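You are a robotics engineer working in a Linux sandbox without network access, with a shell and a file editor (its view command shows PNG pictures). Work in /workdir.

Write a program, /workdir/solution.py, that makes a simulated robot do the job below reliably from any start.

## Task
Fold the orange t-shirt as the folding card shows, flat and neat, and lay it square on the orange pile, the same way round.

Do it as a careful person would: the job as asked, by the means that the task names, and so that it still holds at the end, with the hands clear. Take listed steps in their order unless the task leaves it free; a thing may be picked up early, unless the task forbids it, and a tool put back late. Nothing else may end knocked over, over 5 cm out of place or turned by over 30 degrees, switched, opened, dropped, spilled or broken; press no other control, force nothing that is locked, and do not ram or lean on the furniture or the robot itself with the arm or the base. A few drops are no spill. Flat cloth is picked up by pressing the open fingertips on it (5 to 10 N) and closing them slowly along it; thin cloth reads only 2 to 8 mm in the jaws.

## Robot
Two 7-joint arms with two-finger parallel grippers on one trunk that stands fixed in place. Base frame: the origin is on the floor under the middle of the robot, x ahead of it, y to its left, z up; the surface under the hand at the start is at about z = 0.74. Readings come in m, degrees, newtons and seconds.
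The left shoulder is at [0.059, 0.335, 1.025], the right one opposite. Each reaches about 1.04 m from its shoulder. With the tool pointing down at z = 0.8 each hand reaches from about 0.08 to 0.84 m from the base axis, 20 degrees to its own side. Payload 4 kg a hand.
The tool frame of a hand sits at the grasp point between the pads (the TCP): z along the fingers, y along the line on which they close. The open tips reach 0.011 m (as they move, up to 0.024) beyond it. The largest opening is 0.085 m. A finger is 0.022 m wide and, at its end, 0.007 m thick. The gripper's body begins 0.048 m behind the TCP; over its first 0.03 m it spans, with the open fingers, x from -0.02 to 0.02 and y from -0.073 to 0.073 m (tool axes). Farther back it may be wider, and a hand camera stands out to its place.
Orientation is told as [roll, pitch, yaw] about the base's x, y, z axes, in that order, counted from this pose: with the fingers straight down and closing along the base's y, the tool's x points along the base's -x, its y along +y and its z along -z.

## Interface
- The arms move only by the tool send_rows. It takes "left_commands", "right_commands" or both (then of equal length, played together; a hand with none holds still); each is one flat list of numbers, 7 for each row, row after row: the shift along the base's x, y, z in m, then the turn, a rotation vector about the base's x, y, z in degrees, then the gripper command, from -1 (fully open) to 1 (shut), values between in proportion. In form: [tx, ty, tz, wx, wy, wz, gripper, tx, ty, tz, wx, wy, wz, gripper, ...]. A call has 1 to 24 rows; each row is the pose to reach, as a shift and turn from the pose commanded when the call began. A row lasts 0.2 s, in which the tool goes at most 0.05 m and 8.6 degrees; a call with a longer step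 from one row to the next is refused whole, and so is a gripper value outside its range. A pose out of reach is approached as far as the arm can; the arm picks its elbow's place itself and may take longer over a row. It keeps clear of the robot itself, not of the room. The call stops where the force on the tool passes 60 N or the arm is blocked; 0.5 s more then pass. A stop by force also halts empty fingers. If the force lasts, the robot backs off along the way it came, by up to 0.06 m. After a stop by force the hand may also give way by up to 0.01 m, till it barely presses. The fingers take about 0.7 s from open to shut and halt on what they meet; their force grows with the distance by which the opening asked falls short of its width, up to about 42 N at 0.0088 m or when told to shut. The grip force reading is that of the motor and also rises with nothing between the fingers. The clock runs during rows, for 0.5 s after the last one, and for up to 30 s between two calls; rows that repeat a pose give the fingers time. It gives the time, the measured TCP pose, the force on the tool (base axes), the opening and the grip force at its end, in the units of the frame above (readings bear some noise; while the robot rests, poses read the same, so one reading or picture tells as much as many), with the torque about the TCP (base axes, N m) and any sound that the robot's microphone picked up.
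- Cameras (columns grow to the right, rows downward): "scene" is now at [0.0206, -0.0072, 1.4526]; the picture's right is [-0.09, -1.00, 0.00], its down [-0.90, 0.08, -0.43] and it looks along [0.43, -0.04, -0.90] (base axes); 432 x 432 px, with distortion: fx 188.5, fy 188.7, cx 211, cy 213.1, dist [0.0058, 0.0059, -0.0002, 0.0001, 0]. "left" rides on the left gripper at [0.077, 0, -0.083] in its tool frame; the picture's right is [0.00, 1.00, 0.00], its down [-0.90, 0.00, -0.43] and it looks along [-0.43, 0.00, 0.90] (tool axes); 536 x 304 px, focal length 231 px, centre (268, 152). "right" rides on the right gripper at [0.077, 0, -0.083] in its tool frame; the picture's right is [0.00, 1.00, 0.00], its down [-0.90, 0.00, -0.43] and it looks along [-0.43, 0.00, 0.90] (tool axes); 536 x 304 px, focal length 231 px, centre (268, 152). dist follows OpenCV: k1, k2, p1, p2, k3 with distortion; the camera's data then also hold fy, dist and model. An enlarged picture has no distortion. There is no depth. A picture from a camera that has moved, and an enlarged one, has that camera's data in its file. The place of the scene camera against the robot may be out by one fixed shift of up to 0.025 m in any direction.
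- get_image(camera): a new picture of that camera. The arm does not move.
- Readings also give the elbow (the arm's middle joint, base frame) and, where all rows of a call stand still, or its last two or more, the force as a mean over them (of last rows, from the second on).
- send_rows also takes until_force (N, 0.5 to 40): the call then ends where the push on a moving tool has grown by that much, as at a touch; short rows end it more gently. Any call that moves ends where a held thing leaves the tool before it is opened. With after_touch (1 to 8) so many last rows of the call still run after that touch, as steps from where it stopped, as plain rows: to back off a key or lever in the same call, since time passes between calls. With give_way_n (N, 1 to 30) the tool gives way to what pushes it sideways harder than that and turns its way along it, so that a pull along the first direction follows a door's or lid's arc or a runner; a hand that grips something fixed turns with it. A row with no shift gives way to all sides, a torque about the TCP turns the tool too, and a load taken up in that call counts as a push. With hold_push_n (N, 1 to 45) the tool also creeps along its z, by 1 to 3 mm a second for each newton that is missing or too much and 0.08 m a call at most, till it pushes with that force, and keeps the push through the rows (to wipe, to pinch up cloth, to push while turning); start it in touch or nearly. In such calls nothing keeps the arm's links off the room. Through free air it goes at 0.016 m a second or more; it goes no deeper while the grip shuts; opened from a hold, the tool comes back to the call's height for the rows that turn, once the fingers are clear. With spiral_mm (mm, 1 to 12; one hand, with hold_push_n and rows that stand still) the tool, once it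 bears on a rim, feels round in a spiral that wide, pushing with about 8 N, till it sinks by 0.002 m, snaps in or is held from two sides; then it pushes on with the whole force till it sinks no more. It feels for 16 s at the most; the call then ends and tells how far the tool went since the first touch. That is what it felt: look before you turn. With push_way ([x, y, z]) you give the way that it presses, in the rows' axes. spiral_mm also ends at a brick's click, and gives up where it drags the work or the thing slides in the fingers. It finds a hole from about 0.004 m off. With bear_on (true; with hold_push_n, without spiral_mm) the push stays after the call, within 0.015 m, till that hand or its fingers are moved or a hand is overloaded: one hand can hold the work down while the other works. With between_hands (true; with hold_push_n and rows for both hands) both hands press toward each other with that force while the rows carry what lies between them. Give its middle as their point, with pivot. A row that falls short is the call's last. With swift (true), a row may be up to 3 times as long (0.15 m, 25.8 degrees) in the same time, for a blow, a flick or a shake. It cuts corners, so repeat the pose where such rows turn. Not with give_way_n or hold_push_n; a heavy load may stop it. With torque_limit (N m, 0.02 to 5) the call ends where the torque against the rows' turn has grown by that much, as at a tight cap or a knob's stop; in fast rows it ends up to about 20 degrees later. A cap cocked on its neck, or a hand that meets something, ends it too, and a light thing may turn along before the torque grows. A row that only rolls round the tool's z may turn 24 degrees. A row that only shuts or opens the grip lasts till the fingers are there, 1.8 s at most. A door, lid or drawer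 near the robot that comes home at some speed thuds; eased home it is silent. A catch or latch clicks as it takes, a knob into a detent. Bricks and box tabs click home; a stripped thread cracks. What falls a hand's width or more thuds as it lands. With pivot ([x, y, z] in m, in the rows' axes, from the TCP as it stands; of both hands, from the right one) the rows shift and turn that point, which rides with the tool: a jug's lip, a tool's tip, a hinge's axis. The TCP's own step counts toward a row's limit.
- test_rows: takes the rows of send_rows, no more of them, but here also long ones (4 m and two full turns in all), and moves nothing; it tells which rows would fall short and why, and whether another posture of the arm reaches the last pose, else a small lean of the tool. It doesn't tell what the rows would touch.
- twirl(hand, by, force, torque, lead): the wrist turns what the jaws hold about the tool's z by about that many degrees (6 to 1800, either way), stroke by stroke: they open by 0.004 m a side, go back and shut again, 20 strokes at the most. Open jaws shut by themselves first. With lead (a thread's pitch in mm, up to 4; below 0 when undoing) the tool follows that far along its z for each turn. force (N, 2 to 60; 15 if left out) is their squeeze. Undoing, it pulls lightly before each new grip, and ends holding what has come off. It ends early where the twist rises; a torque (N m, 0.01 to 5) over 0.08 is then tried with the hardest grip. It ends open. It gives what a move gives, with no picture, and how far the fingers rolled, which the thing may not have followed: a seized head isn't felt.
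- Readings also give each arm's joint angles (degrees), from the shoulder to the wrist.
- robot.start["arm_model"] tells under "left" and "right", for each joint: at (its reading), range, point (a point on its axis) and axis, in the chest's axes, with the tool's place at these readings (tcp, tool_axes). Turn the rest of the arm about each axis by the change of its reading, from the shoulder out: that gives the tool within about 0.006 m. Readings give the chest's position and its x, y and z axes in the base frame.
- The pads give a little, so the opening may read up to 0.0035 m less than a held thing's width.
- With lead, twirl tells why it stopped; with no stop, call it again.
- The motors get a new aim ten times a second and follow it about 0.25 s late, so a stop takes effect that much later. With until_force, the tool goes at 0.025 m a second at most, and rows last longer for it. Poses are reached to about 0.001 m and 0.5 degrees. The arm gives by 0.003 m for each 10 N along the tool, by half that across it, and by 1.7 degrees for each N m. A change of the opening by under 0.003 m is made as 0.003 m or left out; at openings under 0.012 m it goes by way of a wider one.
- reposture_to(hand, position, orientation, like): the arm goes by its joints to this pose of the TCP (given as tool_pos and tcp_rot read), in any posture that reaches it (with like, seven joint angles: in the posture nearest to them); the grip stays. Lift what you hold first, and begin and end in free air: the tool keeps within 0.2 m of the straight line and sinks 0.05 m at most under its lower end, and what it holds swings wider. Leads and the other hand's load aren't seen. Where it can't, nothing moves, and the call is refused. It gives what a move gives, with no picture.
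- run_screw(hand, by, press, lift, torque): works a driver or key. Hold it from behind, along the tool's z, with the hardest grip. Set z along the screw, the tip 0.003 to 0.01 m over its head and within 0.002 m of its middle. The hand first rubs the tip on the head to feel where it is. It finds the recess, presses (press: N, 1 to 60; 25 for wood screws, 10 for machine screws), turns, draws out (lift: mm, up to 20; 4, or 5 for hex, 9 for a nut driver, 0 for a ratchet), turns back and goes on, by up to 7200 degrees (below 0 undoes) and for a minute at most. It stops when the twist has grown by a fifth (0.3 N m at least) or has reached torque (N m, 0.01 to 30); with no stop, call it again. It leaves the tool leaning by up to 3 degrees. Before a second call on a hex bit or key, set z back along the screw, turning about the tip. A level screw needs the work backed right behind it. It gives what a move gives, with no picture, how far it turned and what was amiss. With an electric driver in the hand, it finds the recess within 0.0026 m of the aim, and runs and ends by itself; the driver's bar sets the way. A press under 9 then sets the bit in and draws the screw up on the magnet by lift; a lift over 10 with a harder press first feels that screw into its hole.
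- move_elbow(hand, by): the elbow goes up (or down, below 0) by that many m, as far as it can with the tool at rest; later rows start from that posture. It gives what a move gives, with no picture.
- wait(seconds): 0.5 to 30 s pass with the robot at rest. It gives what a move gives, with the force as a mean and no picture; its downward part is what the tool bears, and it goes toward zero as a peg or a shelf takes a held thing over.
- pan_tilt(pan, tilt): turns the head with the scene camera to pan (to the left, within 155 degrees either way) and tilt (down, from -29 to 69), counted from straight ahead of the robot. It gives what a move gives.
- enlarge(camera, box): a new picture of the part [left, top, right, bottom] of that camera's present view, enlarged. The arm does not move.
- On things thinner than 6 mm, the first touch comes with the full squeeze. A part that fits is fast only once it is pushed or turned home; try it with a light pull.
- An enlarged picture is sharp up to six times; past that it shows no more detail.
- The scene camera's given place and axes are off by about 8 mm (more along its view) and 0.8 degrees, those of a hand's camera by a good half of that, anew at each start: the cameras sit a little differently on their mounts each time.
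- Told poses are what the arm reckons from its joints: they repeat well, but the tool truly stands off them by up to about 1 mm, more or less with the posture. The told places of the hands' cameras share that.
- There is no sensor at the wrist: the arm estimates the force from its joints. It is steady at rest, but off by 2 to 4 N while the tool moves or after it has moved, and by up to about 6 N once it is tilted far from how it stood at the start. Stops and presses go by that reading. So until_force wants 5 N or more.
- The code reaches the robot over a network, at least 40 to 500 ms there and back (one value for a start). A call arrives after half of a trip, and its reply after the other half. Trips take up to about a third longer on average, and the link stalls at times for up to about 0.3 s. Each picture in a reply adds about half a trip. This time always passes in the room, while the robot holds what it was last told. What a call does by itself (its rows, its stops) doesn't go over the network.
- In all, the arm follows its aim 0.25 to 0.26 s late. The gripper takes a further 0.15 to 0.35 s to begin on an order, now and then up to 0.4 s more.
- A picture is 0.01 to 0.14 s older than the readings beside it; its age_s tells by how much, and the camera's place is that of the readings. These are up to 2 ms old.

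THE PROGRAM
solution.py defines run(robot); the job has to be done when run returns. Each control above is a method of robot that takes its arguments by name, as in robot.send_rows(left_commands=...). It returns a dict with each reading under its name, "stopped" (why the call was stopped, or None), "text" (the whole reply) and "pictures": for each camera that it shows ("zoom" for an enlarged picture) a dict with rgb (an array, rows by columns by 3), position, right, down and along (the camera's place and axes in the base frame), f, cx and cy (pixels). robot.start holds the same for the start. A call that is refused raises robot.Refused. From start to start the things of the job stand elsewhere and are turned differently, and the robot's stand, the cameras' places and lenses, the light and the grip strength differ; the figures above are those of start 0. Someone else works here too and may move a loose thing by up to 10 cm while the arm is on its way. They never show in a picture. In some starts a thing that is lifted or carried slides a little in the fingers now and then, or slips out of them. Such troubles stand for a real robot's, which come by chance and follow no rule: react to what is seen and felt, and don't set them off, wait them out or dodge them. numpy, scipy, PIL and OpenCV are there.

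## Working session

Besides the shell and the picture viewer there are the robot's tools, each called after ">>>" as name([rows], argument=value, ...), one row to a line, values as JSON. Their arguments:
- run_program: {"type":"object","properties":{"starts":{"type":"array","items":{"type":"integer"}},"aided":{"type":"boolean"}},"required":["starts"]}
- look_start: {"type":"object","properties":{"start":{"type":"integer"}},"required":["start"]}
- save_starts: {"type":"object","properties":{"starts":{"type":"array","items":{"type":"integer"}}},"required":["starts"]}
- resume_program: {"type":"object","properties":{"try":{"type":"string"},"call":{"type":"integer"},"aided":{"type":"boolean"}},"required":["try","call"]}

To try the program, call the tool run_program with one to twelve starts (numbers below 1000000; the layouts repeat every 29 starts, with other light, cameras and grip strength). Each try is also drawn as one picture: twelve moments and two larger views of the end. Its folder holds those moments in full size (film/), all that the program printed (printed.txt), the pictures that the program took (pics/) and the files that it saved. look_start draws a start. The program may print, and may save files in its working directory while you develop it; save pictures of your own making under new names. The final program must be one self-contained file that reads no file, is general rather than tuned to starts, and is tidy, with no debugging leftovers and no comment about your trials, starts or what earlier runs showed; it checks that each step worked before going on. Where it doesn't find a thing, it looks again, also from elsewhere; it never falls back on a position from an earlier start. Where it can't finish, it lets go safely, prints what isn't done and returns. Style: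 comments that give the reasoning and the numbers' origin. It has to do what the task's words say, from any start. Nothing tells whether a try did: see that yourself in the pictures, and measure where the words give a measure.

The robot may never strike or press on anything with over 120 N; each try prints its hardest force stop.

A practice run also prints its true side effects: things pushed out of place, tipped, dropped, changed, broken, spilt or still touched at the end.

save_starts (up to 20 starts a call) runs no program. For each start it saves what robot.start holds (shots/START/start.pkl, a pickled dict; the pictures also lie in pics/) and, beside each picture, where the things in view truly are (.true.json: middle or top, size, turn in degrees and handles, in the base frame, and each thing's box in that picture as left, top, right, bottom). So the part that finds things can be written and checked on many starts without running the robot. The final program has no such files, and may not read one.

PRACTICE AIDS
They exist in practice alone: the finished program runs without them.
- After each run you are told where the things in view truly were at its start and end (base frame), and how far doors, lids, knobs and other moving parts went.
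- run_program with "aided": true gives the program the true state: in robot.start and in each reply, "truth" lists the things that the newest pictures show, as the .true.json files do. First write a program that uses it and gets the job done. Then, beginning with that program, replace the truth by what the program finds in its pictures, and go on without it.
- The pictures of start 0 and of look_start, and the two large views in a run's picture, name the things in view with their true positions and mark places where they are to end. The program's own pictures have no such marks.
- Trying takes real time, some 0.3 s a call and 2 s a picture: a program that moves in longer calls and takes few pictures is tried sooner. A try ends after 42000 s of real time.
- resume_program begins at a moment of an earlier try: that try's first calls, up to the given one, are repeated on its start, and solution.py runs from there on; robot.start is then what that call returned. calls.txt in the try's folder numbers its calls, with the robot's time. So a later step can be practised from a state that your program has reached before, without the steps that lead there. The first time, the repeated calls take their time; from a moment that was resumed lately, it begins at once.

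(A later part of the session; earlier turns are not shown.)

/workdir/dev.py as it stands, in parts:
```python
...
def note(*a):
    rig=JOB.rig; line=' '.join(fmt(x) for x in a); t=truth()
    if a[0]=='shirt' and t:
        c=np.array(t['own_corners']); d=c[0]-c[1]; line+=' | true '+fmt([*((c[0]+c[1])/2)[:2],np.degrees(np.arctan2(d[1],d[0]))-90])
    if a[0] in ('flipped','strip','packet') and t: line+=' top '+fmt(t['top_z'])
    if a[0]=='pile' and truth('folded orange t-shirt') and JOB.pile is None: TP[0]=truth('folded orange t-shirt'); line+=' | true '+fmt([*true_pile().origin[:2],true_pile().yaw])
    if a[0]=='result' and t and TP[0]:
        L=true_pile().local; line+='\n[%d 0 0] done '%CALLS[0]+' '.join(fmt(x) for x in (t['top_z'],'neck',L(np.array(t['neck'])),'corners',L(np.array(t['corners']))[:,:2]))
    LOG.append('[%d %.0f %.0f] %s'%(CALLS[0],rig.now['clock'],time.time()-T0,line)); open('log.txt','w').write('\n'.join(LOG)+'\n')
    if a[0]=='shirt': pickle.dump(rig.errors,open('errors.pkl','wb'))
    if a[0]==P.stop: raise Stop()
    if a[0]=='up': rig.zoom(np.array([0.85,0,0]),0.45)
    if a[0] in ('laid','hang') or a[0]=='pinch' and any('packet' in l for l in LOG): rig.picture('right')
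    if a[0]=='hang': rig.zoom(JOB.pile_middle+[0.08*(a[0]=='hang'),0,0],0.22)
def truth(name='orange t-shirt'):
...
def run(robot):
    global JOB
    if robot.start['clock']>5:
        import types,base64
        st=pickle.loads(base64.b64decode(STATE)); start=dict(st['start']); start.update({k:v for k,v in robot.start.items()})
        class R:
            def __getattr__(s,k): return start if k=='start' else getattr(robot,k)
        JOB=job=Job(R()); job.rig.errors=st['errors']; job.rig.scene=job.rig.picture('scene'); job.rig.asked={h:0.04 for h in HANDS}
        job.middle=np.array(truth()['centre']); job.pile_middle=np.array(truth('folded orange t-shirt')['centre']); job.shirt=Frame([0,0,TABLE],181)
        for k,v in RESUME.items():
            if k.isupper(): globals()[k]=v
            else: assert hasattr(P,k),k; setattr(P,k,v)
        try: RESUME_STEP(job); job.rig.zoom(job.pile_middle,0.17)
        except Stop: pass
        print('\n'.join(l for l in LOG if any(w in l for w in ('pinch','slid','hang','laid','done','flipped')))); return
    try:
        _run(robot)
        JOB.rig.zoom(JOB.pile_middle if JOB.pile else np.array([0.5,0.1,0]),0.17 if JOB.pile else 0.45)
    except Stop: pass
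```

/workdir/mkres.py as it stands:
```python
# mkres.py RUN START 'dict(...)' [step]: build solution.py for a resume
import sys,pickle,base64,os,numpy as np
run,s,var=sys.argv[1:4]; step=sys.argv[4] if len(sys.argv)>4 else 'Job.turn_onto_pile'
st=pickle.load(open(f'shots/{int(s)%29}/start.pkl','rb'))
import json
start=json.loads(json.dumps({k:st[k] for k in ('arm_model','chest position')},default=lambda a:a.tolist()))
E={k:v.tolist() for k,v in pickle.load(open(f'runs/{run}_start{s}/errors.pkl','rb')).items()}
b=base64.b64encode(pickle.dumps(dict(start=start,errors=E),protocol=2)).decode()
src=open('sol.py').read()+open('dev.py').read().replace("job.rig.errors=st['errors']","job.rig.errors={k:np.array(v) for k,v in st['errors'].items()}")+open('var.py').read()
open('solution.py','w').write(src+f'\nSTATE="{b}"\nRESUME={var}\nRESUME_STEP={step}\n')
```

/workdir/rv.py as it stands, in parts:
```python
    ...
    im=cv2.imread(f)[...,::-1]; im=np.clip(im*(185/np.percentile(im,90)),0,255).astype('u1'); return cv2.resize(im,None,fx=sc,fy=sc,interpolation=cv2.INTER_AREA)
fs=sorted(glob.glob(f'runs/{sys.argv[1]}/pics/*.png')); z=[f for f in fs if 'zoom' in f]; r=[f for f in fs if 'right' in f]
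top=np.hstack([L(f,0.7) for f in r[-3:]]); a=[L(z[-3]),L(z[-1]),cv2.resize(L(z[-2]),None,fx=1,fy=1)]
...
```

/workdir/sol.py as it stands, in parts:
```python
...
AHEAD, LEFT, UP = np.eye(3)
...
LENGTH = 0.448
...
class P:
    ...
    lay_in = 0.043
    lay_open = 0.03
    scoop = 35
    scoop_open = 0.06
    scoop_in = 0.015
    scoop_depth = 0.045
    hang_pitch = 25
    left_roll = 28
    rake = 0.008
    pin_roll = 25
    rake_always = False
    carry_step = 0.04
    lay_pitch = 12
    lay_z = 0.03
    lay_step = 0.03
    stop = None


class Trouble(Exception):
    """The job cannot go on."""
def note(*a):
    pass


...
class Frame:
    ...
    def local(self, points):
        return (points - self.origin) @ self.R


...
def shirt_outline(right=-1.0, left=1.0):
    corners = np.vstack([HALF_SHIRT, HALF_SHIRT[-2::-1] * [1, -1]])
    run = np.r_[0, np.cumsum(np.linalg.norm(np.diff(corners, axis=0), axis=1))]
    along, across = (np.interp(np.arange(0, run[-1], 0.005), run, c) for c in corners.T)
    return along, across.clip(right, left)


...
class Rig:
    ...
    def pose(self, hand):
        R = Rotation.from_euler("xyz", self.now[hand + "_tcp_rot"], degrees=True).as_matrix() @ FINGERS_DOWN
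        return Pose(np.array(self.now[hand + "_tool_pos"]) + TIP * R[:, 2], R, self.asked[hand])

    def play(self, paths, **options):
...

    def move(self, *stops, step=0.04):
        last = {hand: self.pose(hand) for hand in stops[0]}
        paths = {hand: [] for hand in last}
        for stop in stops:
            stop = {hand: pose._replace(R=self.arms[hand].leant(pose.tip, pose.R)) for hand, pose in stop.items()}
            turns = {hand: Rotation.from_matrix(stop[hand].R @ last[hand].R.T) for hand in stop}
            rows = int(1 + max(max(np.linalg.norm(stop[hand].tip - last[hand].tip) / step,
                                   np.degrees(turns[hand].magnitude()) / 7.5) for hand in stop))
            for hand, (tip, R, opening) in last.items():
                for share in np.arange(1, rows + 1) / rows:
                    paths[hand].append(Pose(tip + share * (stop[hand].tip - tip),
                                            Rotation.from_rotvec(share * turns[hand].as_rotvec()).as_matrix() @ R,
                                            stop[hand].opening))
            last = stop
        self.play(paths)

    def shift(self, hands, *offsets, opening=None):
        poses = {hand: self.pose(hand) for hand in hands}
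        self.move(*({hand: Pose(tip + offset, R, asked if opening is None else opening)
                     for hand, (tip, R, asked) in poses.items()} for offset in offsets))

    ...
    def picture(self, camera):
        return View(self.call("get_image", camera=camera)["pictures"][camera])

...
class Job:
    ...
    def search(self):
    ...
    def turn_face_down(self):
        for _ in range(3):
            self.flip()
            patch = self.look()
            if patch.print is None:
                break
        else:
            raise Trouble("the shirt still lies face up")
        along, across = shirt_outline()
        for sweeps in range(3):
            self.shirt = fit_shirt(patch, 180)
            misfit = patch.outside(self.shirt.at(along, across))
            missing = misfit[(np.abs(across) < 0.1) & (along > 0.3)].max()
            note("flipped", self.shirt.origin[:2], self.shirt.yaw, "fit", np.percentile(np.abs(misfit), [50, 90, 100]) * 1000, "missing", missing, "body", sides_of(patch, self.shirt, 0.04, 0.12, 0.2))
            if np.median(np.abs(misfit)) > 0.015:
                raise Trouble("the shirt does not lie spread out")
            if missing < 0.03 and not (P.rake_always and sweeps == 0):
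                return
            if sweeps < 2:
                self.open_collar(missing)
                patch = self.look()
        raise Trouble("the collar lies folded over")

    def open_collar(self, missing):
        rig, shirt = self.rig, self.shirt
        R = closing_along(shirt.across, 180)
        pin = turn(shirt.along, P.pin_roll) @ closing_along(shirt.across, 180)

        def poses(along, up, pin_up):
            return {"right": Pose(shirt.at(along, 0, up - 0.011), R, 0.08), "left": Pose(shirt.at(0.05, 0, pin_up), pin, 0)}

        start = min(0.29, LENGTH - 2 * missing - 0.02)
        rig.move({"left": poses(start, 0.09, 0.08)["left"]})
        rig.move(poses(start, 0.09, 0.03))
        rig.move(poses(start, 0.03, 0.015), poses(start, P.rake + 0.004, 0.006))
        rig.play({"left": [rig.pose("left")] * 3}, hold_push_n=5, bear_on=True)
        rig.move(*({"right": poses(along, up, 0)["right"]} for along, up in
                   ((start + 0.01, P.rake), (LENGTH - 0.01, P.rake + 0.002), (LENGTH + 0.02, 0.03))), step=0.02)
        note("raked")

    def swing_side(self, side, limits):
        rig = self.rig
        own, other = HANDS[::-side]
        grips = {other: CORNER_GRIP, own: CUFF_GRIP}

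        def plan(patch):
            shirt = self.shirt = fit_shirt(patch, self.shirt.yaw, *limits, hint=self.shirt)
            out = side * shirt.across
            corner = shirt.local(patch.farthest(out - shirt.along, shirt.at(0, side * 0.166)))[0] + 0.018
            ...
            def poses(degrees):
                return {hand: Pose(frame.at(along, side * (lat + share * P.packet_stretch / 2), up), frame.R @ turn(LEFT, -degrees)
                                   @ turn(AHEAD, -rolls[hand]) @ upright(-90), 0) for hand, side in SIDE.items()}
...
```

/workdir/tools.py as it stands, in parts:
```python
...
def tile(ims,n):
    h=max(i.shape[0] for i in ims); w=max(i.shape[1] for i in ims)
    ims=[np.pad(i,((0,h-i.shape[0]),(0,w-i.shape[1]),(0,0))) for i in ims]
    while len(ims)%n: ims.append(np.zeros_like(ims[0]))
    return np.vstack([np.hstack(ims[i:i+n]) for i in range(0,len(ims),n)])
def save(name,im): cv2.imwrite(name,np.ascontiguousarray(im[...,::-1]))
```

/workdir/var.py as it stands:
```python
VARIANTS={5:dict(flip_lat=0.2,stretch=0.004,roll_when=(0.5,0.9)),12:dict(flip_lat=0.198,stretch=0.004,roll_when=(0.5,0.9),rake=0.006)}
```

View /workdir/v/a.png

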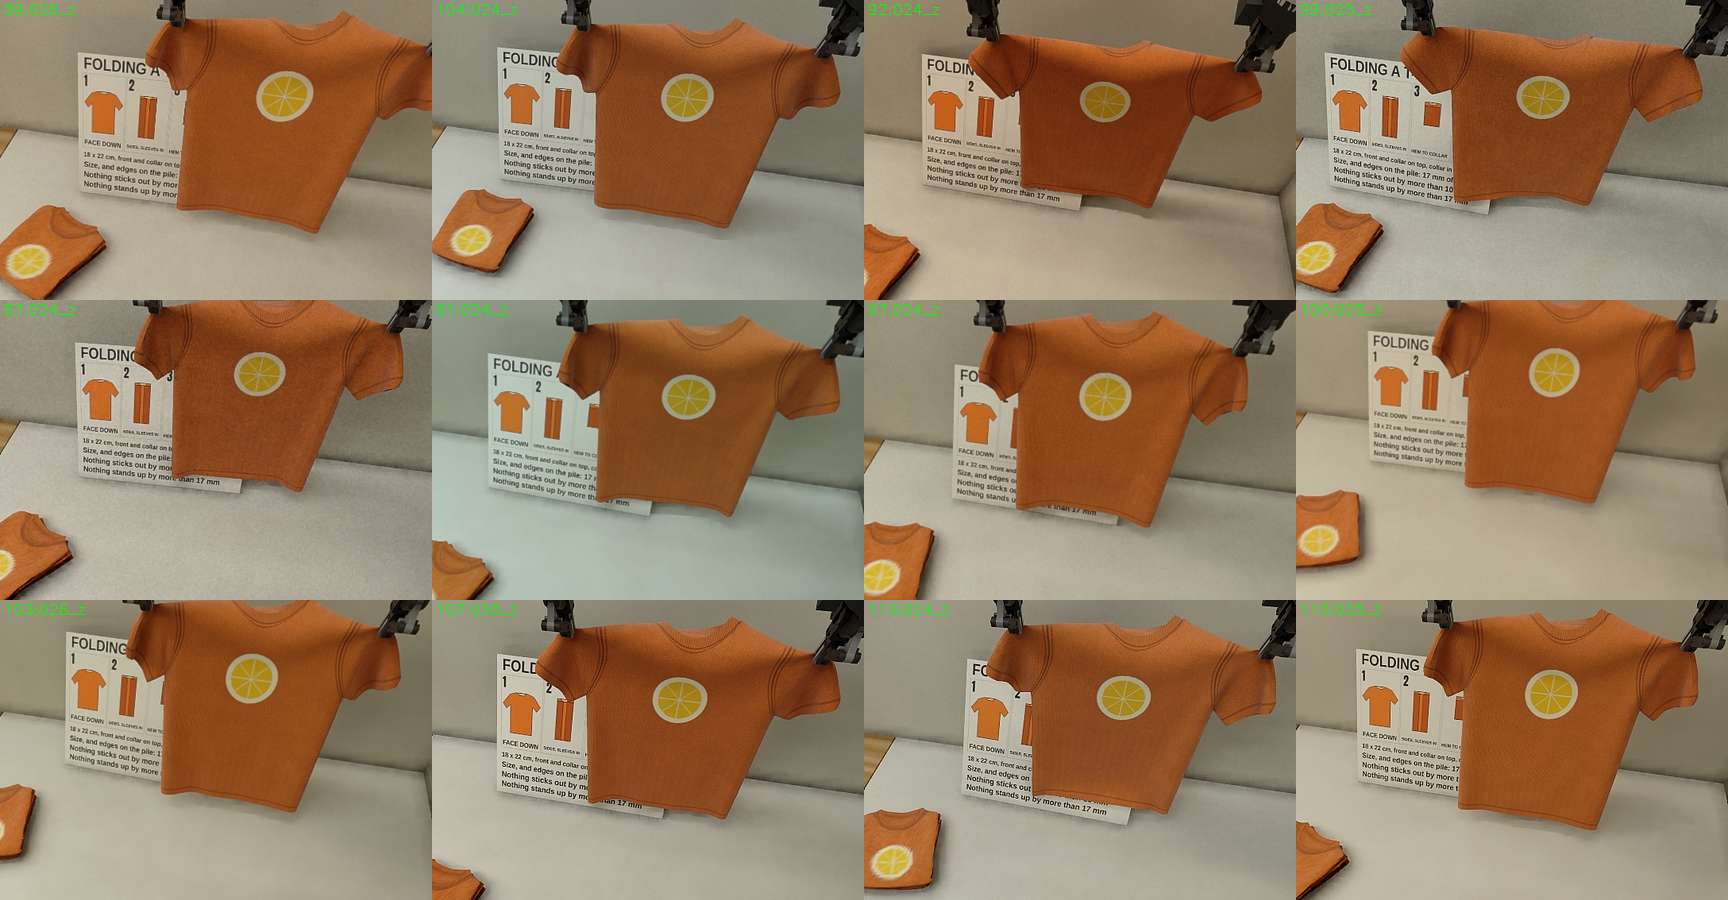

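```bash
cd /workdir && ls runs/017_start97/; ls runs | sed 's/_start.*//' | uniq -c | tr '\n' ' '; for d in runs/0{06,07,08,09,10,11,12,13,14}_*; do [ -f $d/solution.py ] && echo $d && break; done; grep -h "^VARIANTS" -A6 sol_010.py sol_012.py exp*.py 2>/dev/null | cut -c1-400 | head -40
```

```text
calls.txt
errors.pkl
film
film.png
log.txt
pics
printed.txt
solution.py
      1 003       1 004       4 005       7 006       1 007       1 008      10 009      11 010      12 011      12 012      12 013      12 014       1 015       1 016      12 017 runs/006_start11
```

```bash
cd /workdir && for r in 006 009 010 011 012 013 014; do d=$(ls -d runs/${r}_* | head -1); echo "== $r: $(ls -d runs/${r}_* | sed 's/.*start//' | tr '\n' ' ')"; grep -E "^    (flip_lat|stretch|roll_when|flip_roll|friction) =" $d/solution.py | tr '\n' ' '; grep -E "^VARIANTS" -A14 $d/solution.py | grep -vE "^(def|class|import|$)" | cut -c1-330 | head -14; done
```

```text
== 006: 11 18 23 28 3 5 6 
== 009: 0 12 16 18 20 22 26 3 5 9 
    flip_lat = 0.195 VARIANTS={0:dict(E1,flip_lat=0.18),3:dict(E2,flip_lat=0.195),5:dict(E3,flip_lat=0.21),
 9:dict(E1,flip_lat=0.195,lean=28),12:dict(E2,flip_lat=0.21,lean=28),16:dict(E3,flip_lat=0.18,lean=28),
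 18:dict(E1,flip_lat=0.225),20:dict(E2,flip_lat=0.185,flip_slack=0.02),22:dict(E3,flip_lat=0.20,flip_slack=0.02),
 26:dict(E3,flip_lat=0.188,lean=28)}
== 010: 0 12 16 18 20 22 26 28 3 5 9 
    flip_lat = 0.185 VARIANTS={0:dict(E3,**FA,mode='two'),3:dict(E3,**FB,mode='two',wipe=0.03),5:dict(E1,**FC,mode='two',fold_top=0.083,fold_hem=0.08),
 9:dict(E2,**FA,mode='two'),12:dict(E3,**FB,mode='two',fold_top=0.083,fold_hem=0.076),
 16:dict(E3,**FC,mode='hem first'),22:dict(E3,**FA,mode='hem first',wipe=0.03),20:dict(E1,**FB,mode='hem first',lean=0,fold_top=0.083),
 18:dict(E3,**FC,mode='cuff first'),26:dict(E1,**FA,mode='cuff first',cuff_shift=0.015),28:dict(E3,**FB,mode='cuff first',lean=0,fold_top=0.083)}
== 011: 0 1 12 16 18 20 26 28 3 5 7 9 
    flip_lat = 0.18     flip_roll = 0     friction = 0.4 VARIANTS={0:dict(),9:dict(flip_lat=0.188,arc=0.9),18:dict(flip_lat=0.197,friction=0.6),26:dict(flip_roll=17,arc=0.5),
 5:dict(R40),16:dict(flip_lat=0.175,flip_yaw=35,arc=0.9),12:dict(R40,flip_lat=0.175,flip_yaw=35,own_lean=15),28:dict(R40,flip_lat=0.188,friction=0.25,wipe=0.01),
 3:dict(wiggle=0.025,arc=0.9),20:dict(R40,flip_lat=0.165,flip_yaw=35,wiggle=0.025),1:dict(flip_lat=0.197,flip_roll=17,flip_step=0.046,flip_grip=Grip(0.013,0.02,3,0.002),own_lean=15),7:dict(flip_lat=0.188,flip_roll=17,end_pitch=-20,flip_yaw=20,arc=0.9)}
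== 012: 0 12 13 16 18 20 26 28 3 5 7 9 
    flip_lat = 0.18     roll_when = (0, 0.4)     flip_roll = 17     friction = 0.02 VARIANTS={0:dict(flip_lat=0.183),9:dict(flip_lat=0.183,roll_when=(0.6,0.9)),18:dict(flip_lat=0.175,pinch_roll=20,flip_grip=G),26:dict(flip_lat=0.18,pinch_roll=20,flip_grip=G),
 5:dict(flip_lat=0.18,pinch_roll=12,flip_grip=G,friction=0.15,collar_roll=10),16:dict(flip_lat=0.175,pinch_roll=25,flip_grip=G,friction=0.15),
 13:dict(flip_lat=0.19,pinch_yaw=30,flip_grip=GY),3:dict(flip_lat=0.196,pinch_yaw=30,flip_grip=GY,collar_grip=Grip(0.036,0.048,6,0.008)),
 12:dict(FOLD,flip_lat=0.19,pinch_yaw=30,flip_grip=GY,flip_roll=0),28:dict(FOLD,flip_lat=0.178,pinch_roll=20,flip_grip=G,roll_when=(0.6,0.9)),
 20:dict(FOLD,flip_lat=0.183,flip_slack=-0.012),7:dict(FOLD,flip_lat=0.186,pinch_yaw=30,pinch_roll=15,flip_grip=GY)}
== 013: 1 29 32 34 37 42 45 47 50 51 54 56 
    flip_lat = 0.183     stretch = 0.012     roll_when = (0, 0.4)     flip_roll = 17     friction = 0.02 VARIANTS={8:dict(roll_when=LATE),0:dict(flip_lat=0.186,roll_when=LATE,packet_stretch=0.006),3:dict(stretch=0.018,spare_top=-0.004),
 5:dict(flip_lat=0.18,stretch=0.018,roll_when=LATE,spare_hem=-0.026),13:dict(flip_lat=0.186,stretch=0.016,lay_step=0.02),16:dict(packet_lat=0.066,lay_pitch=20),
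 18:dict(flip_roll=25,packet_lat=0.066,packet_stretch=0.006),21:dict(hem_to=0.435),25:dict(friction=0.15,lay_z=0.03),27:dict(lay_pitch=20,spare_top=-0.004)}
== 014: 58 59 61 63 64 66 71 74 75 76 79 80 
    flip_lat = 0.183     stretch = 0.012     roll_when = (0, 0.4)     flip_roll = 17     friction = 0.15 VARIANTS={0:dict(flip_lat=0.198,friction=0.02),8:dict(flip_lat=0.192,friction=0.02,scoop=0),
 18:dict(friction=0.25,lay_open=0.022),1:dict(lay_open=0.022,lay_z=0.026),22:dict(friction=0.25),3:dict(lay_pitch=20,lay_z=0.026),
 5:dict(friction=0.08,packet_stretch=0.006),13:dict(friction=0.08,half_hem=0.075),16:dict(friction=0.25,stretch=0.006,lay_pitch=20),
 21:dict(stretch=0.006,packet_lat=0.066),6:dict(flip_roll=10,hem_lat=0.052),17:dict()}
```

```bash
cd /workdir && python3 pick.py 011 16,12,20,0 flipped:0:zoom:-1 4 0.75 v/a1.png; python3 pick.py 012 18,16,26,5 flipped:0:zoom:-1 4 0.75 v/a2.png; python3 pick.py 017 91,100,103,107,113,115,97,87 flipped:0:zoom:-1 4 0.75 v/a3.png; python3 -c "
import cv2,numpy as np
cv2.imwrite('v/a.png',np.vstack([cv2.imread(f'v/a{i}.png') for i in (1,2,3)]))"
```

```text
Traceback (most recent call last):
  File "<string>", line 3, in <module>
    cv2.imwrite('v/a.png',np.vstack([cv2.imread(f'v/a{i}.png') for i in (1,2,3)]))
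                          ~~~~~~~~~^^^^^^^^^^^^^^^^^^^^^^^^^^^^^^^^^^^^^^^^^^^^^^
ValueError: all the input array dimensions except for the concatenation axis must match exactly, but along dimension 1, the array at index 0 has size 40 and the array at index 2 has size 1296
```

View /workdir/v/a.png

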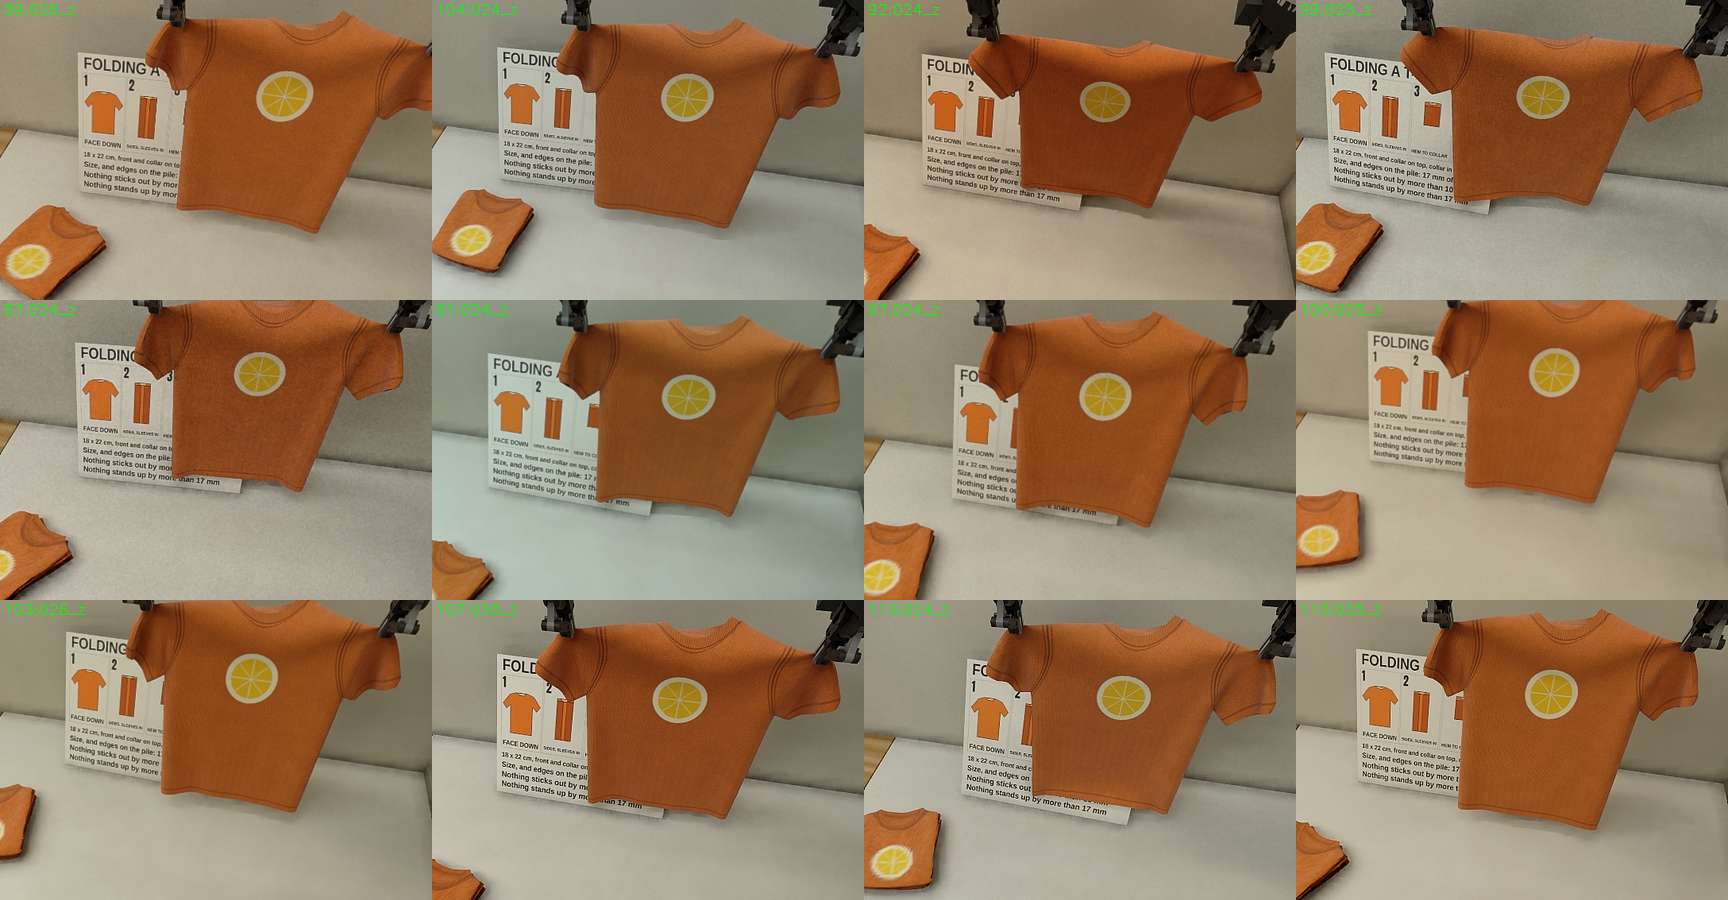

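```bash
cd /workdir && for f in 011_start16 012_start18; do cut -c1-90 runs/$f/log.txt | head -9; ls runs/$f/pics | grep png | tr '\n' ' '; echo; done
```

```text
[13 28 74] calibration 0.926 2.0
[16 28 80] shirt 0.276 0.044 2.4 | true 0.276 0.045 1.9
[19 42 510] pinch 2.1 2.3
[22 47 686] up
[24 52 871] down
[30 59 991] side 0.714 0.008 182.1 fit 5.3 24.2 43.3 at 0.023 0.161 0.348 0.215
[30 59 991] folds 0.163 0.165 0.166 0.222 0.172 / 0.161 0.159 0.156
[33 75 1370] pinch 2.9 2.9
[36 80 1492] over
000_left.png 000_right.png 000_scene.png 002_scene.png 004_scene.png 006_zoom.png 007_left.png 008_right.png 013_zoom.png 014_left.png 015_right.png 016_zoom.png 017_left.png 018_zoom.png 024_left.png 025_right.png 027_zoom.png 030_left.png 031_right.png 036_zoom.png 042_left.png 043_right.png 045_zoom.png 051_zoom.png 057_left.png 058_right.png 060_zoom.png 065_zoom.png 
[13 26 82] calibration 1.1 3.4
[19 35 105] shirt 0.247 -0.025 3.0 | true 0.247 -0.025 2.6
[22 47 550] pinch 1.9 3.1
[25 52 799] up
[27 57 1003] down
[35 70 1112] side 0.671 -0.003 179.6 fit 3.6 15.3 36.0 at 0.021 0.163 0.343 0.221
[35 70 1112] folds 0.162 0.164 0.164 0.251 0.146 / 0.164 0.164 0.165
[38 83 1528] pinch 1.9 4.1
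[41 88 1678] over
000_left.png 000_right.png 000_scene.png 002_scene.png 004_scene.png 006_zoom.png 007_left.png 008_right.png 013_zoom.png 014_left.png 015_right.png 016_zoom.png 018_left.png 019_zoom.png 022_zoom.png 028_left.png 029_right.png 031_zoom.png 034_left.png 036_right.png 044_zoom.png 050_left.png 051_right.png 053_zoom.png 059_zoom.png 065_left.png 066_right.png 068_zoom.png 074_zoom.png 079_left.png 080_right.png 087_zoom.png 093_left.png 094_right.png 096_left.png 097_right.png 098_zoom.png 100_zoom.png 103_zoom.png 109_zoom.png 111_left.png 112_zoom.png 
```

```bash
cd /workdir && python3 pick.py 011 16,12,20,0 side:0:zoom:-1 4 0.75 v/a1.png; python3 pick.py 012 18,16,26,5 side:0:zoom:-1 4 0.75 v/a2.png; python3 -c "
import cv2,numpy as np
cv2.imwrite('v/a.png',np.vstack([cv2.imread(f'v/a{i}.png') for i in (1,2,3)]))"
```

```text
(no output)
```

View /workdir/v/a.png

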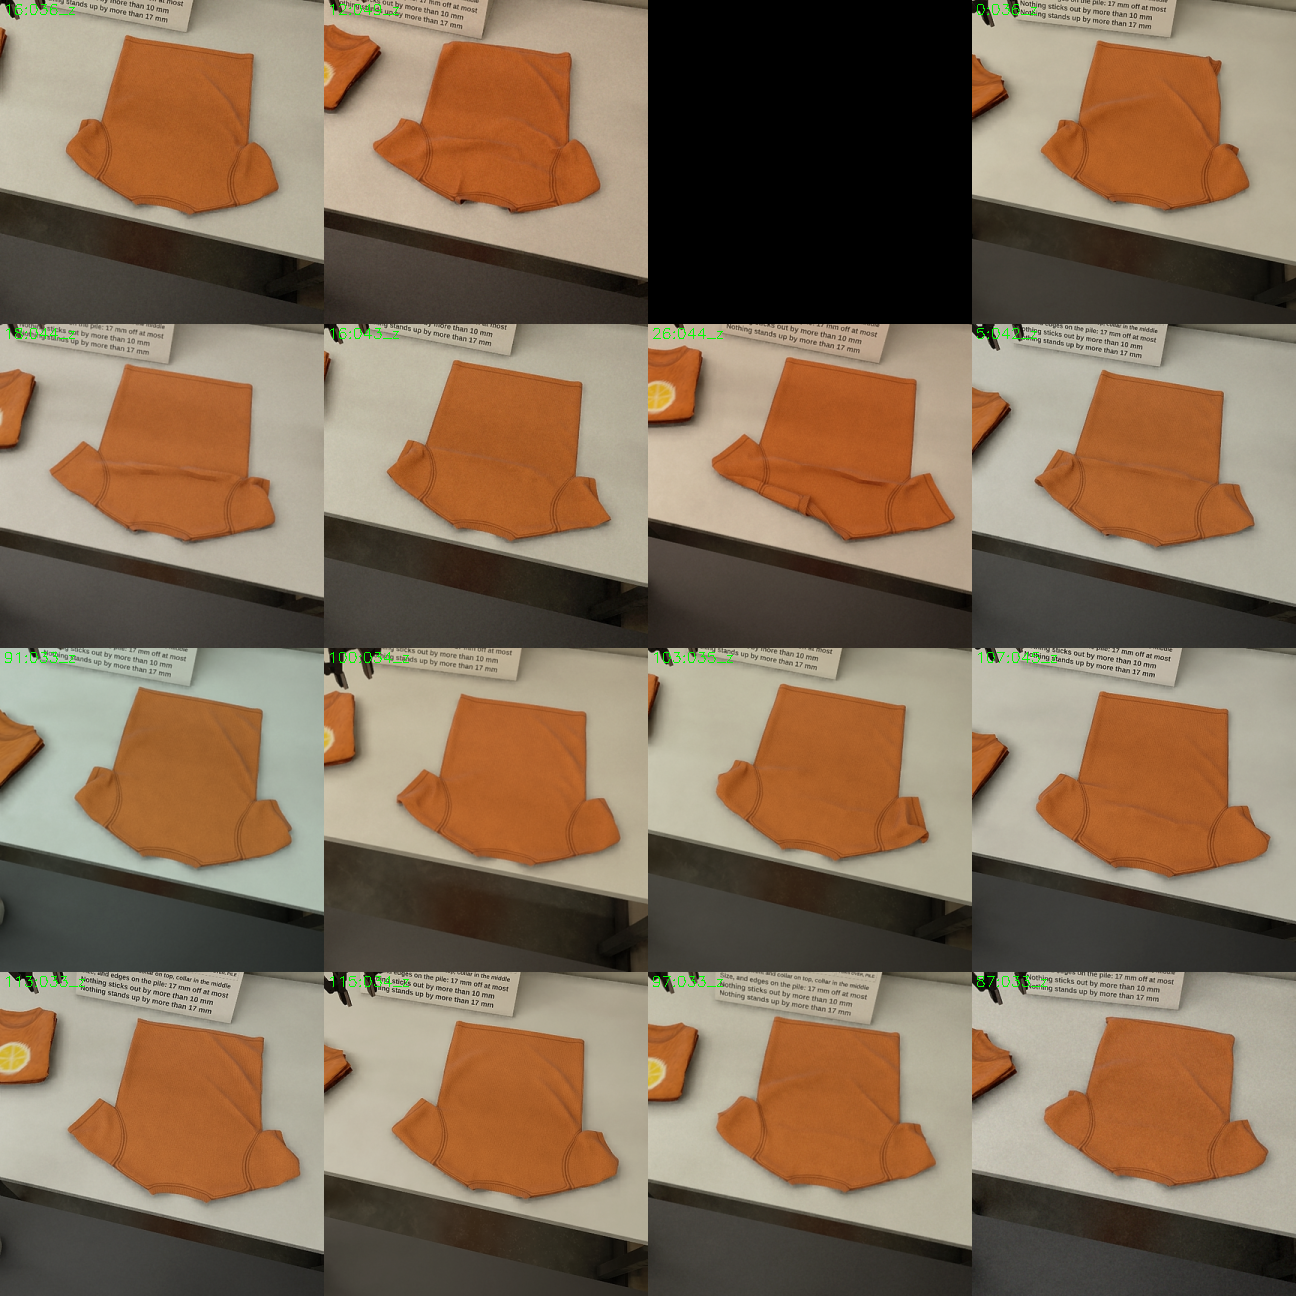

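```bash
cd /workdir && python3 - <<'E'
s=open('sol.py').read()
s=s.replace('''            raise Trouble("the shirt still lies face up")
        along, across = shirt_outline()
''','''            raise Trouble("the shirt still lies face up")
        self.check_collar(patch)

    def check_collar(self, patch):
        along, across = shirt_outline()
''')
s=s.replace('''        rig.move(*({"right": poses(along, up, 0)["right"]} for along, up in
                   ((start + 0.01, P.rake), (LENGTH - 0.01, P.rake + 0.002), (LENGTH + 0.02, 0.03))), step=0.02)
        note("raked")
''','''        for along, up in ((start + 0.01, P.rake), (0.38, P.rake), (LENGTH - 0.01, P.rake + 0.002), *P.rake_exit):
            rig.move({"right": poses(along, up, 0)["right"]}, step=0.02)
            note("raked", along, up, rig.now["right_force"], rig.now["left_force"])
''')
s=s.replace("    rake = 0.008\n","    rake = 0.008\n    rake_exit = ((0.468, 0.03), (0.5, 0.04), (0.5, 0.1))\n")
open('sol.py','w').write(s)
d=open('dev.py').read()
d=d.replace("    if a[0]=='hang': rig.zoom","    if a[0]=='raked': rig.picture('right')\n    if a[0]=='hang': rig.zoom")
d=d.replace("'done','flipped')","'done','flipped','raked')")
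open('dev.py','w').write(d)
E
echo "VARIANTS={}" > var.py; python3 mkres.py 017 104 'dict()' 'lambda job: job.check_collar(job.look())'
```

```text
(no output)
```

>>> resume_program(try="017_start104", call=27, aided=true)

```text
start 104: the program crashed; ended at 75 s after 15 calls; force stops 0; side effects: child tee is still touched; picture: runs/018_start104/film.png
truly, at the start (base frame, m): orange t-shirt middle [0.497, -0.038, 0.742], its own corners (two of the hem, then the upper outer ends) [[0.258, 0.116, 0.742], [0.274, -0.216, 0.742], [0.624, -0.285, 0.743], [0.599, 0.219, 0.743]], the middle of its top edge [0.7, -0.029, 0.742], 100% lying open; folded orange t-shirt middle [0.576, 0.392, 0.771], turned -96.0 degrees; folded orange t-shirt middle [0.586, 0.389, 0.75], turned -99.0 degrees; folding card middle [0.854, 0.214, 0.873], turned -88.0 degrees
truly, at the end (base frame, m): orange t-shirt middle [0.353, -0.018, 0.746], its own corners (two of the hem, then the upper outer ends) [[0.563, 0.066, 0.746], [0.523, -0.059, 0.759], [0.28, -0.217, 0.751], [0.31, 0.178, 0.751]], the middle of its top edge [0.179, -0.03, 0.695], 66% lying open; folding card middle [0.854, 0.214, 0.873], turned -88.0 degrees; folded orange t-shirt middle [0.576, 0.392, 0.771], turned -96.0 degrees; folded orange t-shirt middle [0.586, 0.389, 0.75], turned -99.0 degrees
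Traceback (most recent call last):
  File "solution.py", line 923, in run
    try: RESUME_STEP(job); job.rig.zoom(job.pile_middle,0.17)
         ~~~~~~~~~~~^^^^^
  File "solution.py", line 934, in <lambda>
    RESUME_STEP=lambda job: job.check_collar(job.look())
                            ~~~~~~~~~~~~~~~~^^^^^^^^^^^^
  File "solution.py", line 643, in check_collar
    self.open_collar(missing)
    ~~~~~~~~~~~~~~~~^^^^^^^^^
  File "solution.py", line 661, in open_collar
    rig.move({"right": poses(along, up, 0)["right"]}, step=0.02)
    ~~~~~~~~^^^^^^^^^^^^^^^^^^^^^^^^^^^^^^^^^^^^^^^^^^^^^^^^^^^^
  File "solution.py", line 357, in move
    self.play(paths)
    ~~~~~~~~~^^^^^^^
  File "solution.py", line 341, in play
    raise Trouble(stopped)
<run_path>.Trouble: stopped in row 2 (left hand): the arm was blocked; the commanded pose is now the measured one
```

```bash
cd /workdir; cat > sheet2.py <<'E'
# sheet2.py DIR pattern ncol scale
import sys,glob
from tools import *
def L(f,sc=1):
    im=cv2.imread(f)[...,::-1]; im=np.clip(im*(185/np.percentile(im,90)),0,255).astype('u1'); im=cv2.resize(im,None,fx=sc,fy=sc,interpolation=cv2.INTER_AREA); cv2.putText(im,f.split('/')[-1][:5],(3,14),0,0.5,(0,255,0),1); return im
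import re
fs=[f for f in sorted(glob.glob(f'runs/{sys.argv[1]}/pics/*.png')) if re.search(sys.argv[2],f)]
save('v/a.png',tile([L(f,float(sys.argv[4])) for f in fs],int(sys.argv[3])))
E
python3 sheet2.py 018_start104 'right|zoom' 4 0.7
```

```text
(no output)
```

View /workdir/v/a.png

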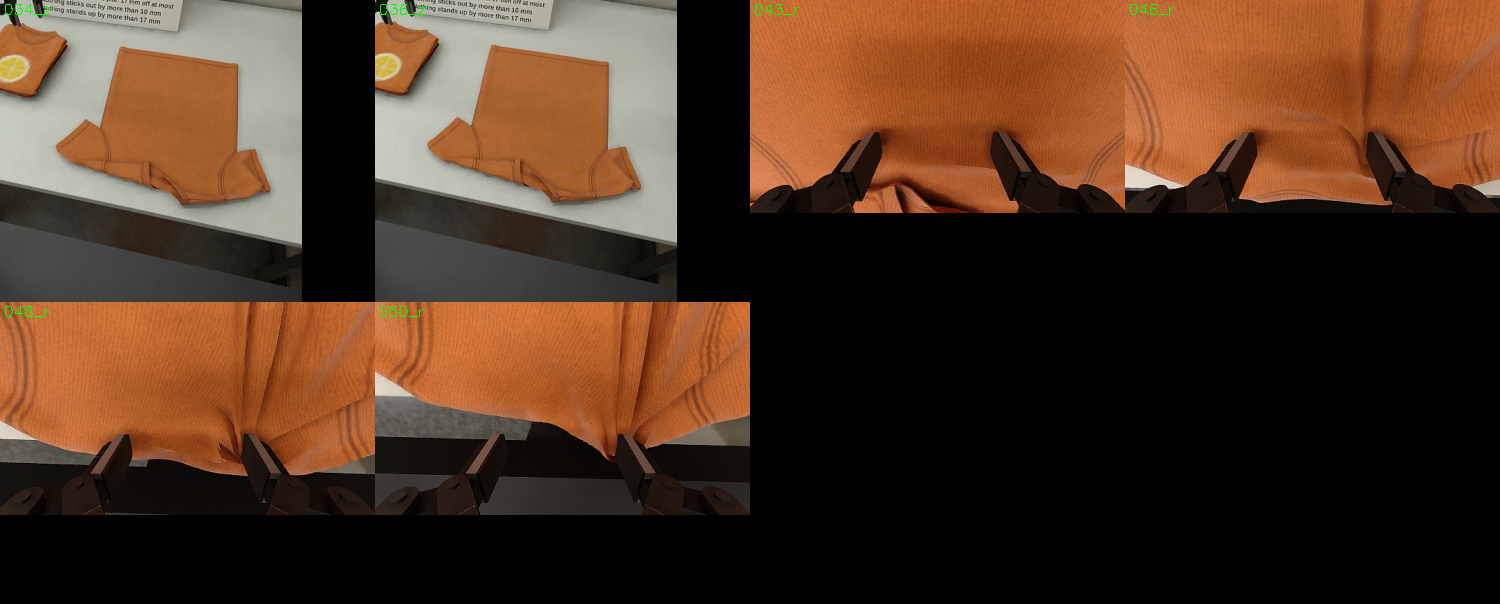

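```bash
cd /workdir && cut -c1-140 runs/018_start104/log.txt; python3 - <<'E'
from tools import *
ims=[cv2.imread(f'runs/018_start104/pics/{n}_right.png')[150:304,130:440,::-1] for n in ('043','046','048','050')]
save('v/a.png',tile([cv2.resize(i,None,fx=2.2,fy=2.2,interpolation=cv2.INTER_CUBIC) for i in ims],2))
E
```

```text
[2 57 625] flipped 0.689 -0.011 181.1 fit 6.2 32.7 61.7 missing 0.062 body -0.161 0.165 top 0.775
[7 68 687] raked 0.300 0.008 1.2 0.300 -0.400 -1.2 2.8 2.8
[9 70 732] raked 0.380 0.008 6.8 0.300 1.1 -4.4 0.700 6.8
[11 72 770] raked 0.438 0.010 20.6 1.1 0.100 -17.3 -1.9 7.3
[13 73 825] raked 0.468 0.030 32.4 3.0 -2.8 -29.0 -3.6 9.6
```

View /workdir/v/a.png

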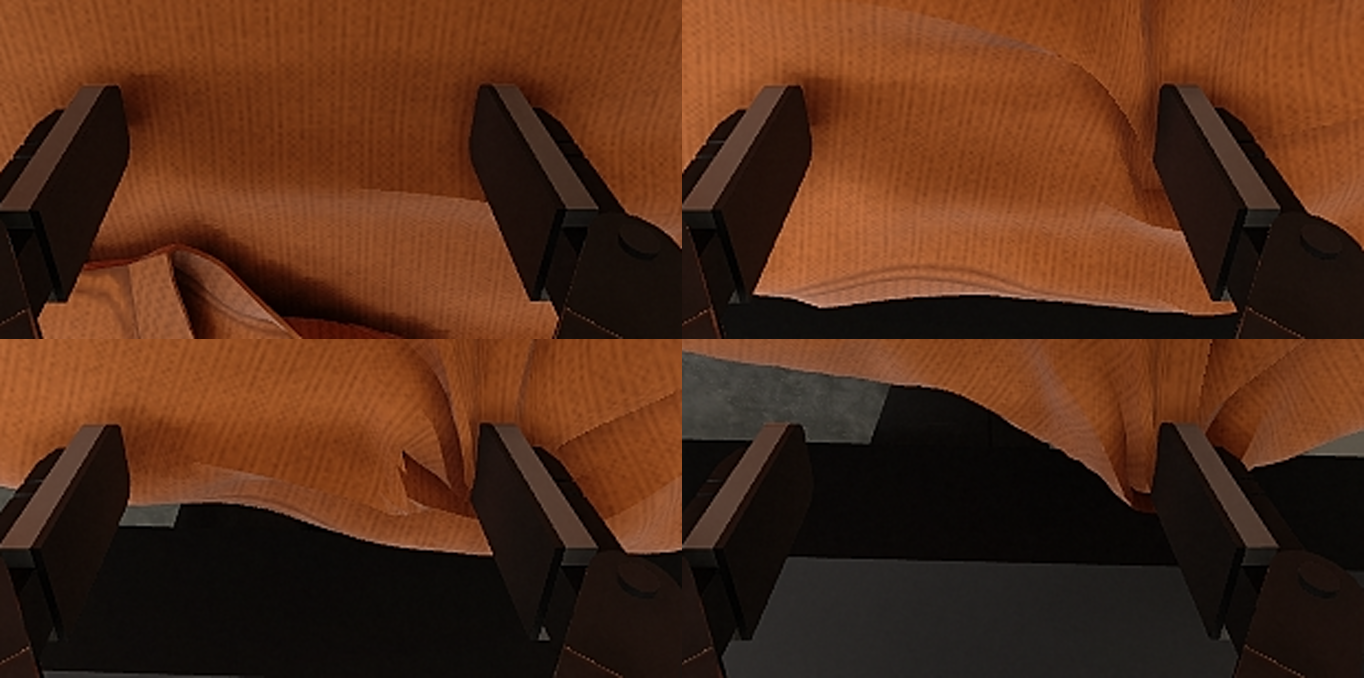

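```bash
cd /workdir && python3 - <<'E'
s=open('sol.py').read()
a=s.index("        for along, up in ((start + 0.01, P.rake), (0.38"); b=s.index("    def swing_side")
s=s[:a]+'''        try:
            rig.move(*({"right": poses(along, up, 0)["right"]} for along, up in
                       ((start + 0.01, P.rake), (0.39, P.rake + 0.002), (LENGTH + 0.03, 0.035))), step=0.02, until_force=6)
            note("raked", rig.now["right_force"], rig.now["left_force"])
        except Trouble as snag:
            note("raked", str(snag), shirt.local(rig.pose("right").tip), rig.now["right_force"], rig.now["left_force"])
            rig.shift(["right"], -shirt.along * 0.04 + UP * 0.004, -shirt.along * 0.07 + UP * 0.03)
            note("raked", "back", rig.now["right_force"], rig.now["left_force"])

'''+s[b:]
s=s.replace("    rake_exit = ((0.468, 0.03), (0.5, 0.04), (0.5, 0.1))\n","")
s=s.replace("    def move(self, *stops, step=0.04):","    def move(self, *stops, step=0.04, **options):").replace("            last = stop\n        self.play(paths)","            last = stop\n        self.play(paths, **options)")
open('sol.py','w').write(s)
d=open('dev.py').read()
d=d.replace("        except Stop: pass\n        print","        except Stop: pass\n        except Trouble as t: print('TROUBLE',t)\n        print")
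open('dev.py','w').write(d)
E
python3 mkres.py 017 104 'dict()' 'lambda job: job.check_collar(job.look())'
```

```text
(no output)
```

>>> resume_program(try="017_start104", call=27, aided=true)

```text
start 104: the program ran to its end; ended at 80 s after 14 calls; force stops 0; side effects: none; picture: runs/019_start104/film.png
truly, at the start (base frame, m): orange t-shirt middle [0.497, -0.038, 0.742], its own corners (two of the hem, then the upper outer ends) [[0.258, 0.116, 0.742], [0.274, -0.216, 0.742], [0.624, -0.285, 0.743], [0.599, 0.219, 0.743]], the middle of its top edge [0.7, -0.029, 0.742], 100% lying open; folded orange t-shirt middle [0.576, 0.392, 0.771], turned -96.0 degrees; folded orange t-shirt middle [0.586, 0.389, 0.75], turned -99.0 degrees; folding card middle [0.854, 0.214, 0.873], turned -88.0 degrees
truly, at the end (base frame, m): orange t-shirt middle [0.431, -0.02, 0.744], its own corners (two of the hem, then the upper outer ends) [[0.66, 0.119, 0.757], [0.632, -0.107, 0.747], [0.331, -0.257, 0.749], [0.343, 0.215, 0.751]], the middle of its top edge [0.232, -0.021, 0.73], 93% lying open; folded orange t-shirt middle [0.576, 0.392, 0.771], turned -96.0 degrees; folded orange t-shirt middle [0.586, 0.389, 0.75], turned -99.0 degrees; folding card middle [0.854, 0.214, 0.873], turned -88.0 degrees
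[2 57 5] flipped 0.689 -0.011 181.1 fit 6.3 32.8 61.7 missing 0.062 body -0.160 0.165 top 0.775
[7 73 180] raked stopped in row 7 (right hand): the force on the tool changed by as much as was asked; the commanded pose now lies on the row's line, as far along as the tool got 0.394 -0.001 0.001 4.4 0.800 -0.800 -5.7 -0.900 5.1
[9 75 228] raked back -0.800 2.1 0.200 -2.0 0.800 4.7
[13 79 256] flipped 0.659 -0.038 178.4 fit 8.1 37.4 70.9 missing 0.005 body -0.163 0.123 top 0.768
```

```bash
cd /workdir; python3 sheet2.py 019_start104 'right|zoom' 4 0.7
```

```text
(no output)
```

View /workdir/v/a.png

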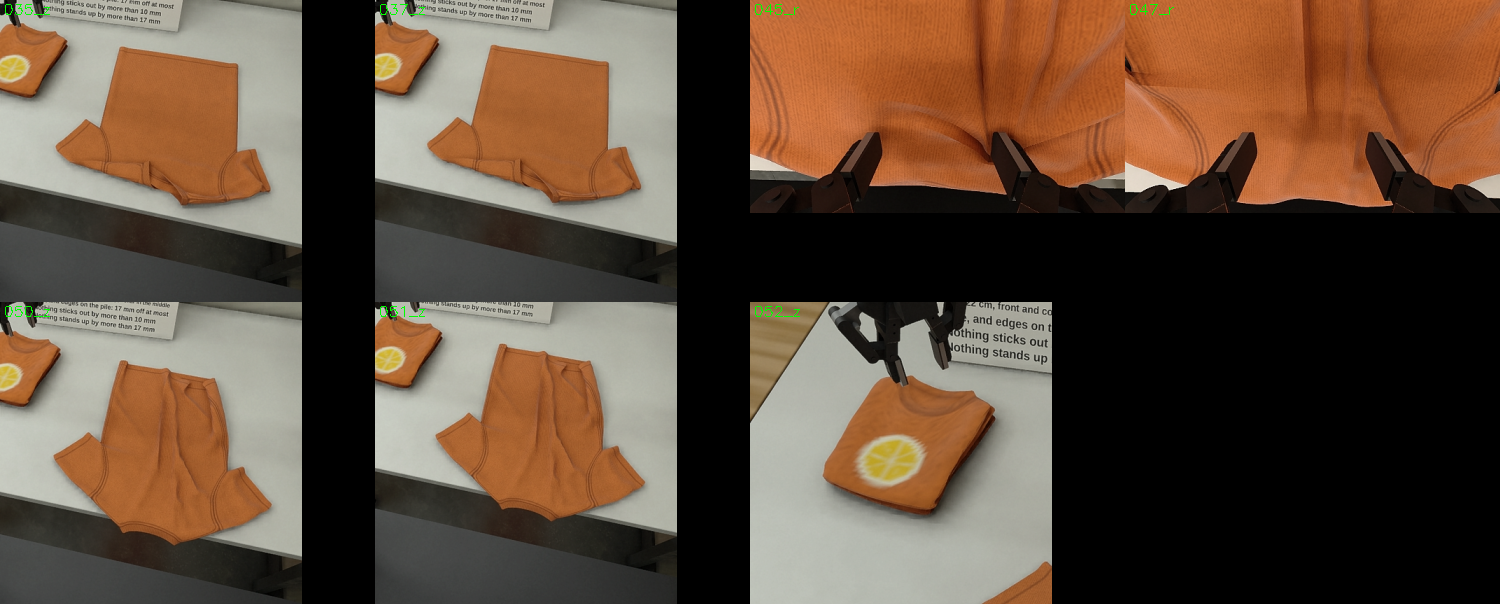

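```bash
cd /workdir && python3 mkres.py 017 104 'dict(rake=0.016)' 'lambda job: job.check_collar(job.look())'
```

```text
(no output)
```

>>> resume_program(try="017_start104", call=27, aided=true)

```text
start 104: the program ran to its end; ended at 82 s after 12 calls; force stops 0; side effects: none; picture: runs/020_start104/film.png
truly, at the start (base frame, m): orange t-shirt middle [0.497, -0.038, 0.742], its own corners (two of the hem, then the upper outer ends) [[0.258, 0.116, 0.742], [0.274, -0.216, 0.742], [0.624, -0.285, 0.743], [0.599, 0.219, 0.743]], the middle of its top edge [0.7, -0.029, 0.742], 100% lying open; folded orange t-shirt middle [0.576, 0.392, 0.771], turned -96.0 degrees; folded orange t-shirt middle [0.586, 0.389, 0.75], turned -99.0 degrees; folding card middle [0.854, 0.214, 0.873], turned -88.0 degrees
truly, at the end (base frame, m): orange t-shirt middle [0.456, -0.017, 0.743], its own corners (two of the hem, then the upper outer ends) [[0.682, 0.151, 0.742], [0.687, -0.176, 0.742], [0.342, -0.244, 0.753], [0.337, 0.226, 0.744]], the middle of its top edge [0.26, -0.024, 0.742], 100% lying open; folded orange t-shirt middle [0.576, 0.392, 0.771], turned -96.0 degrees; folded orange t-shirt middle [0.586, 0.389, 0.75], turned -99.0 degrees; folding card middle [0.854, 0.214, 0.873], turned -88.0 degrees
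[2 57 4] flipped 0.689 -0.011 181.1 fit 6.3 32.8 61.7 missing 0.062 body -0.160 0.165 top 0.775
[7 76 184] raked -0.100 -0.400 0.700 -0.500 1.2 4.6
[11 81 207] flipped 0.691 -0.013 181.6 fit 4.5 7.8 26.6 missing 0.008 body -0.163 0.162 top 0.764
```

```bash
cd /workdir; python3 sheet2.py 020_start104 'right|zoom' 4 0.7
```

```text
(no output)
```

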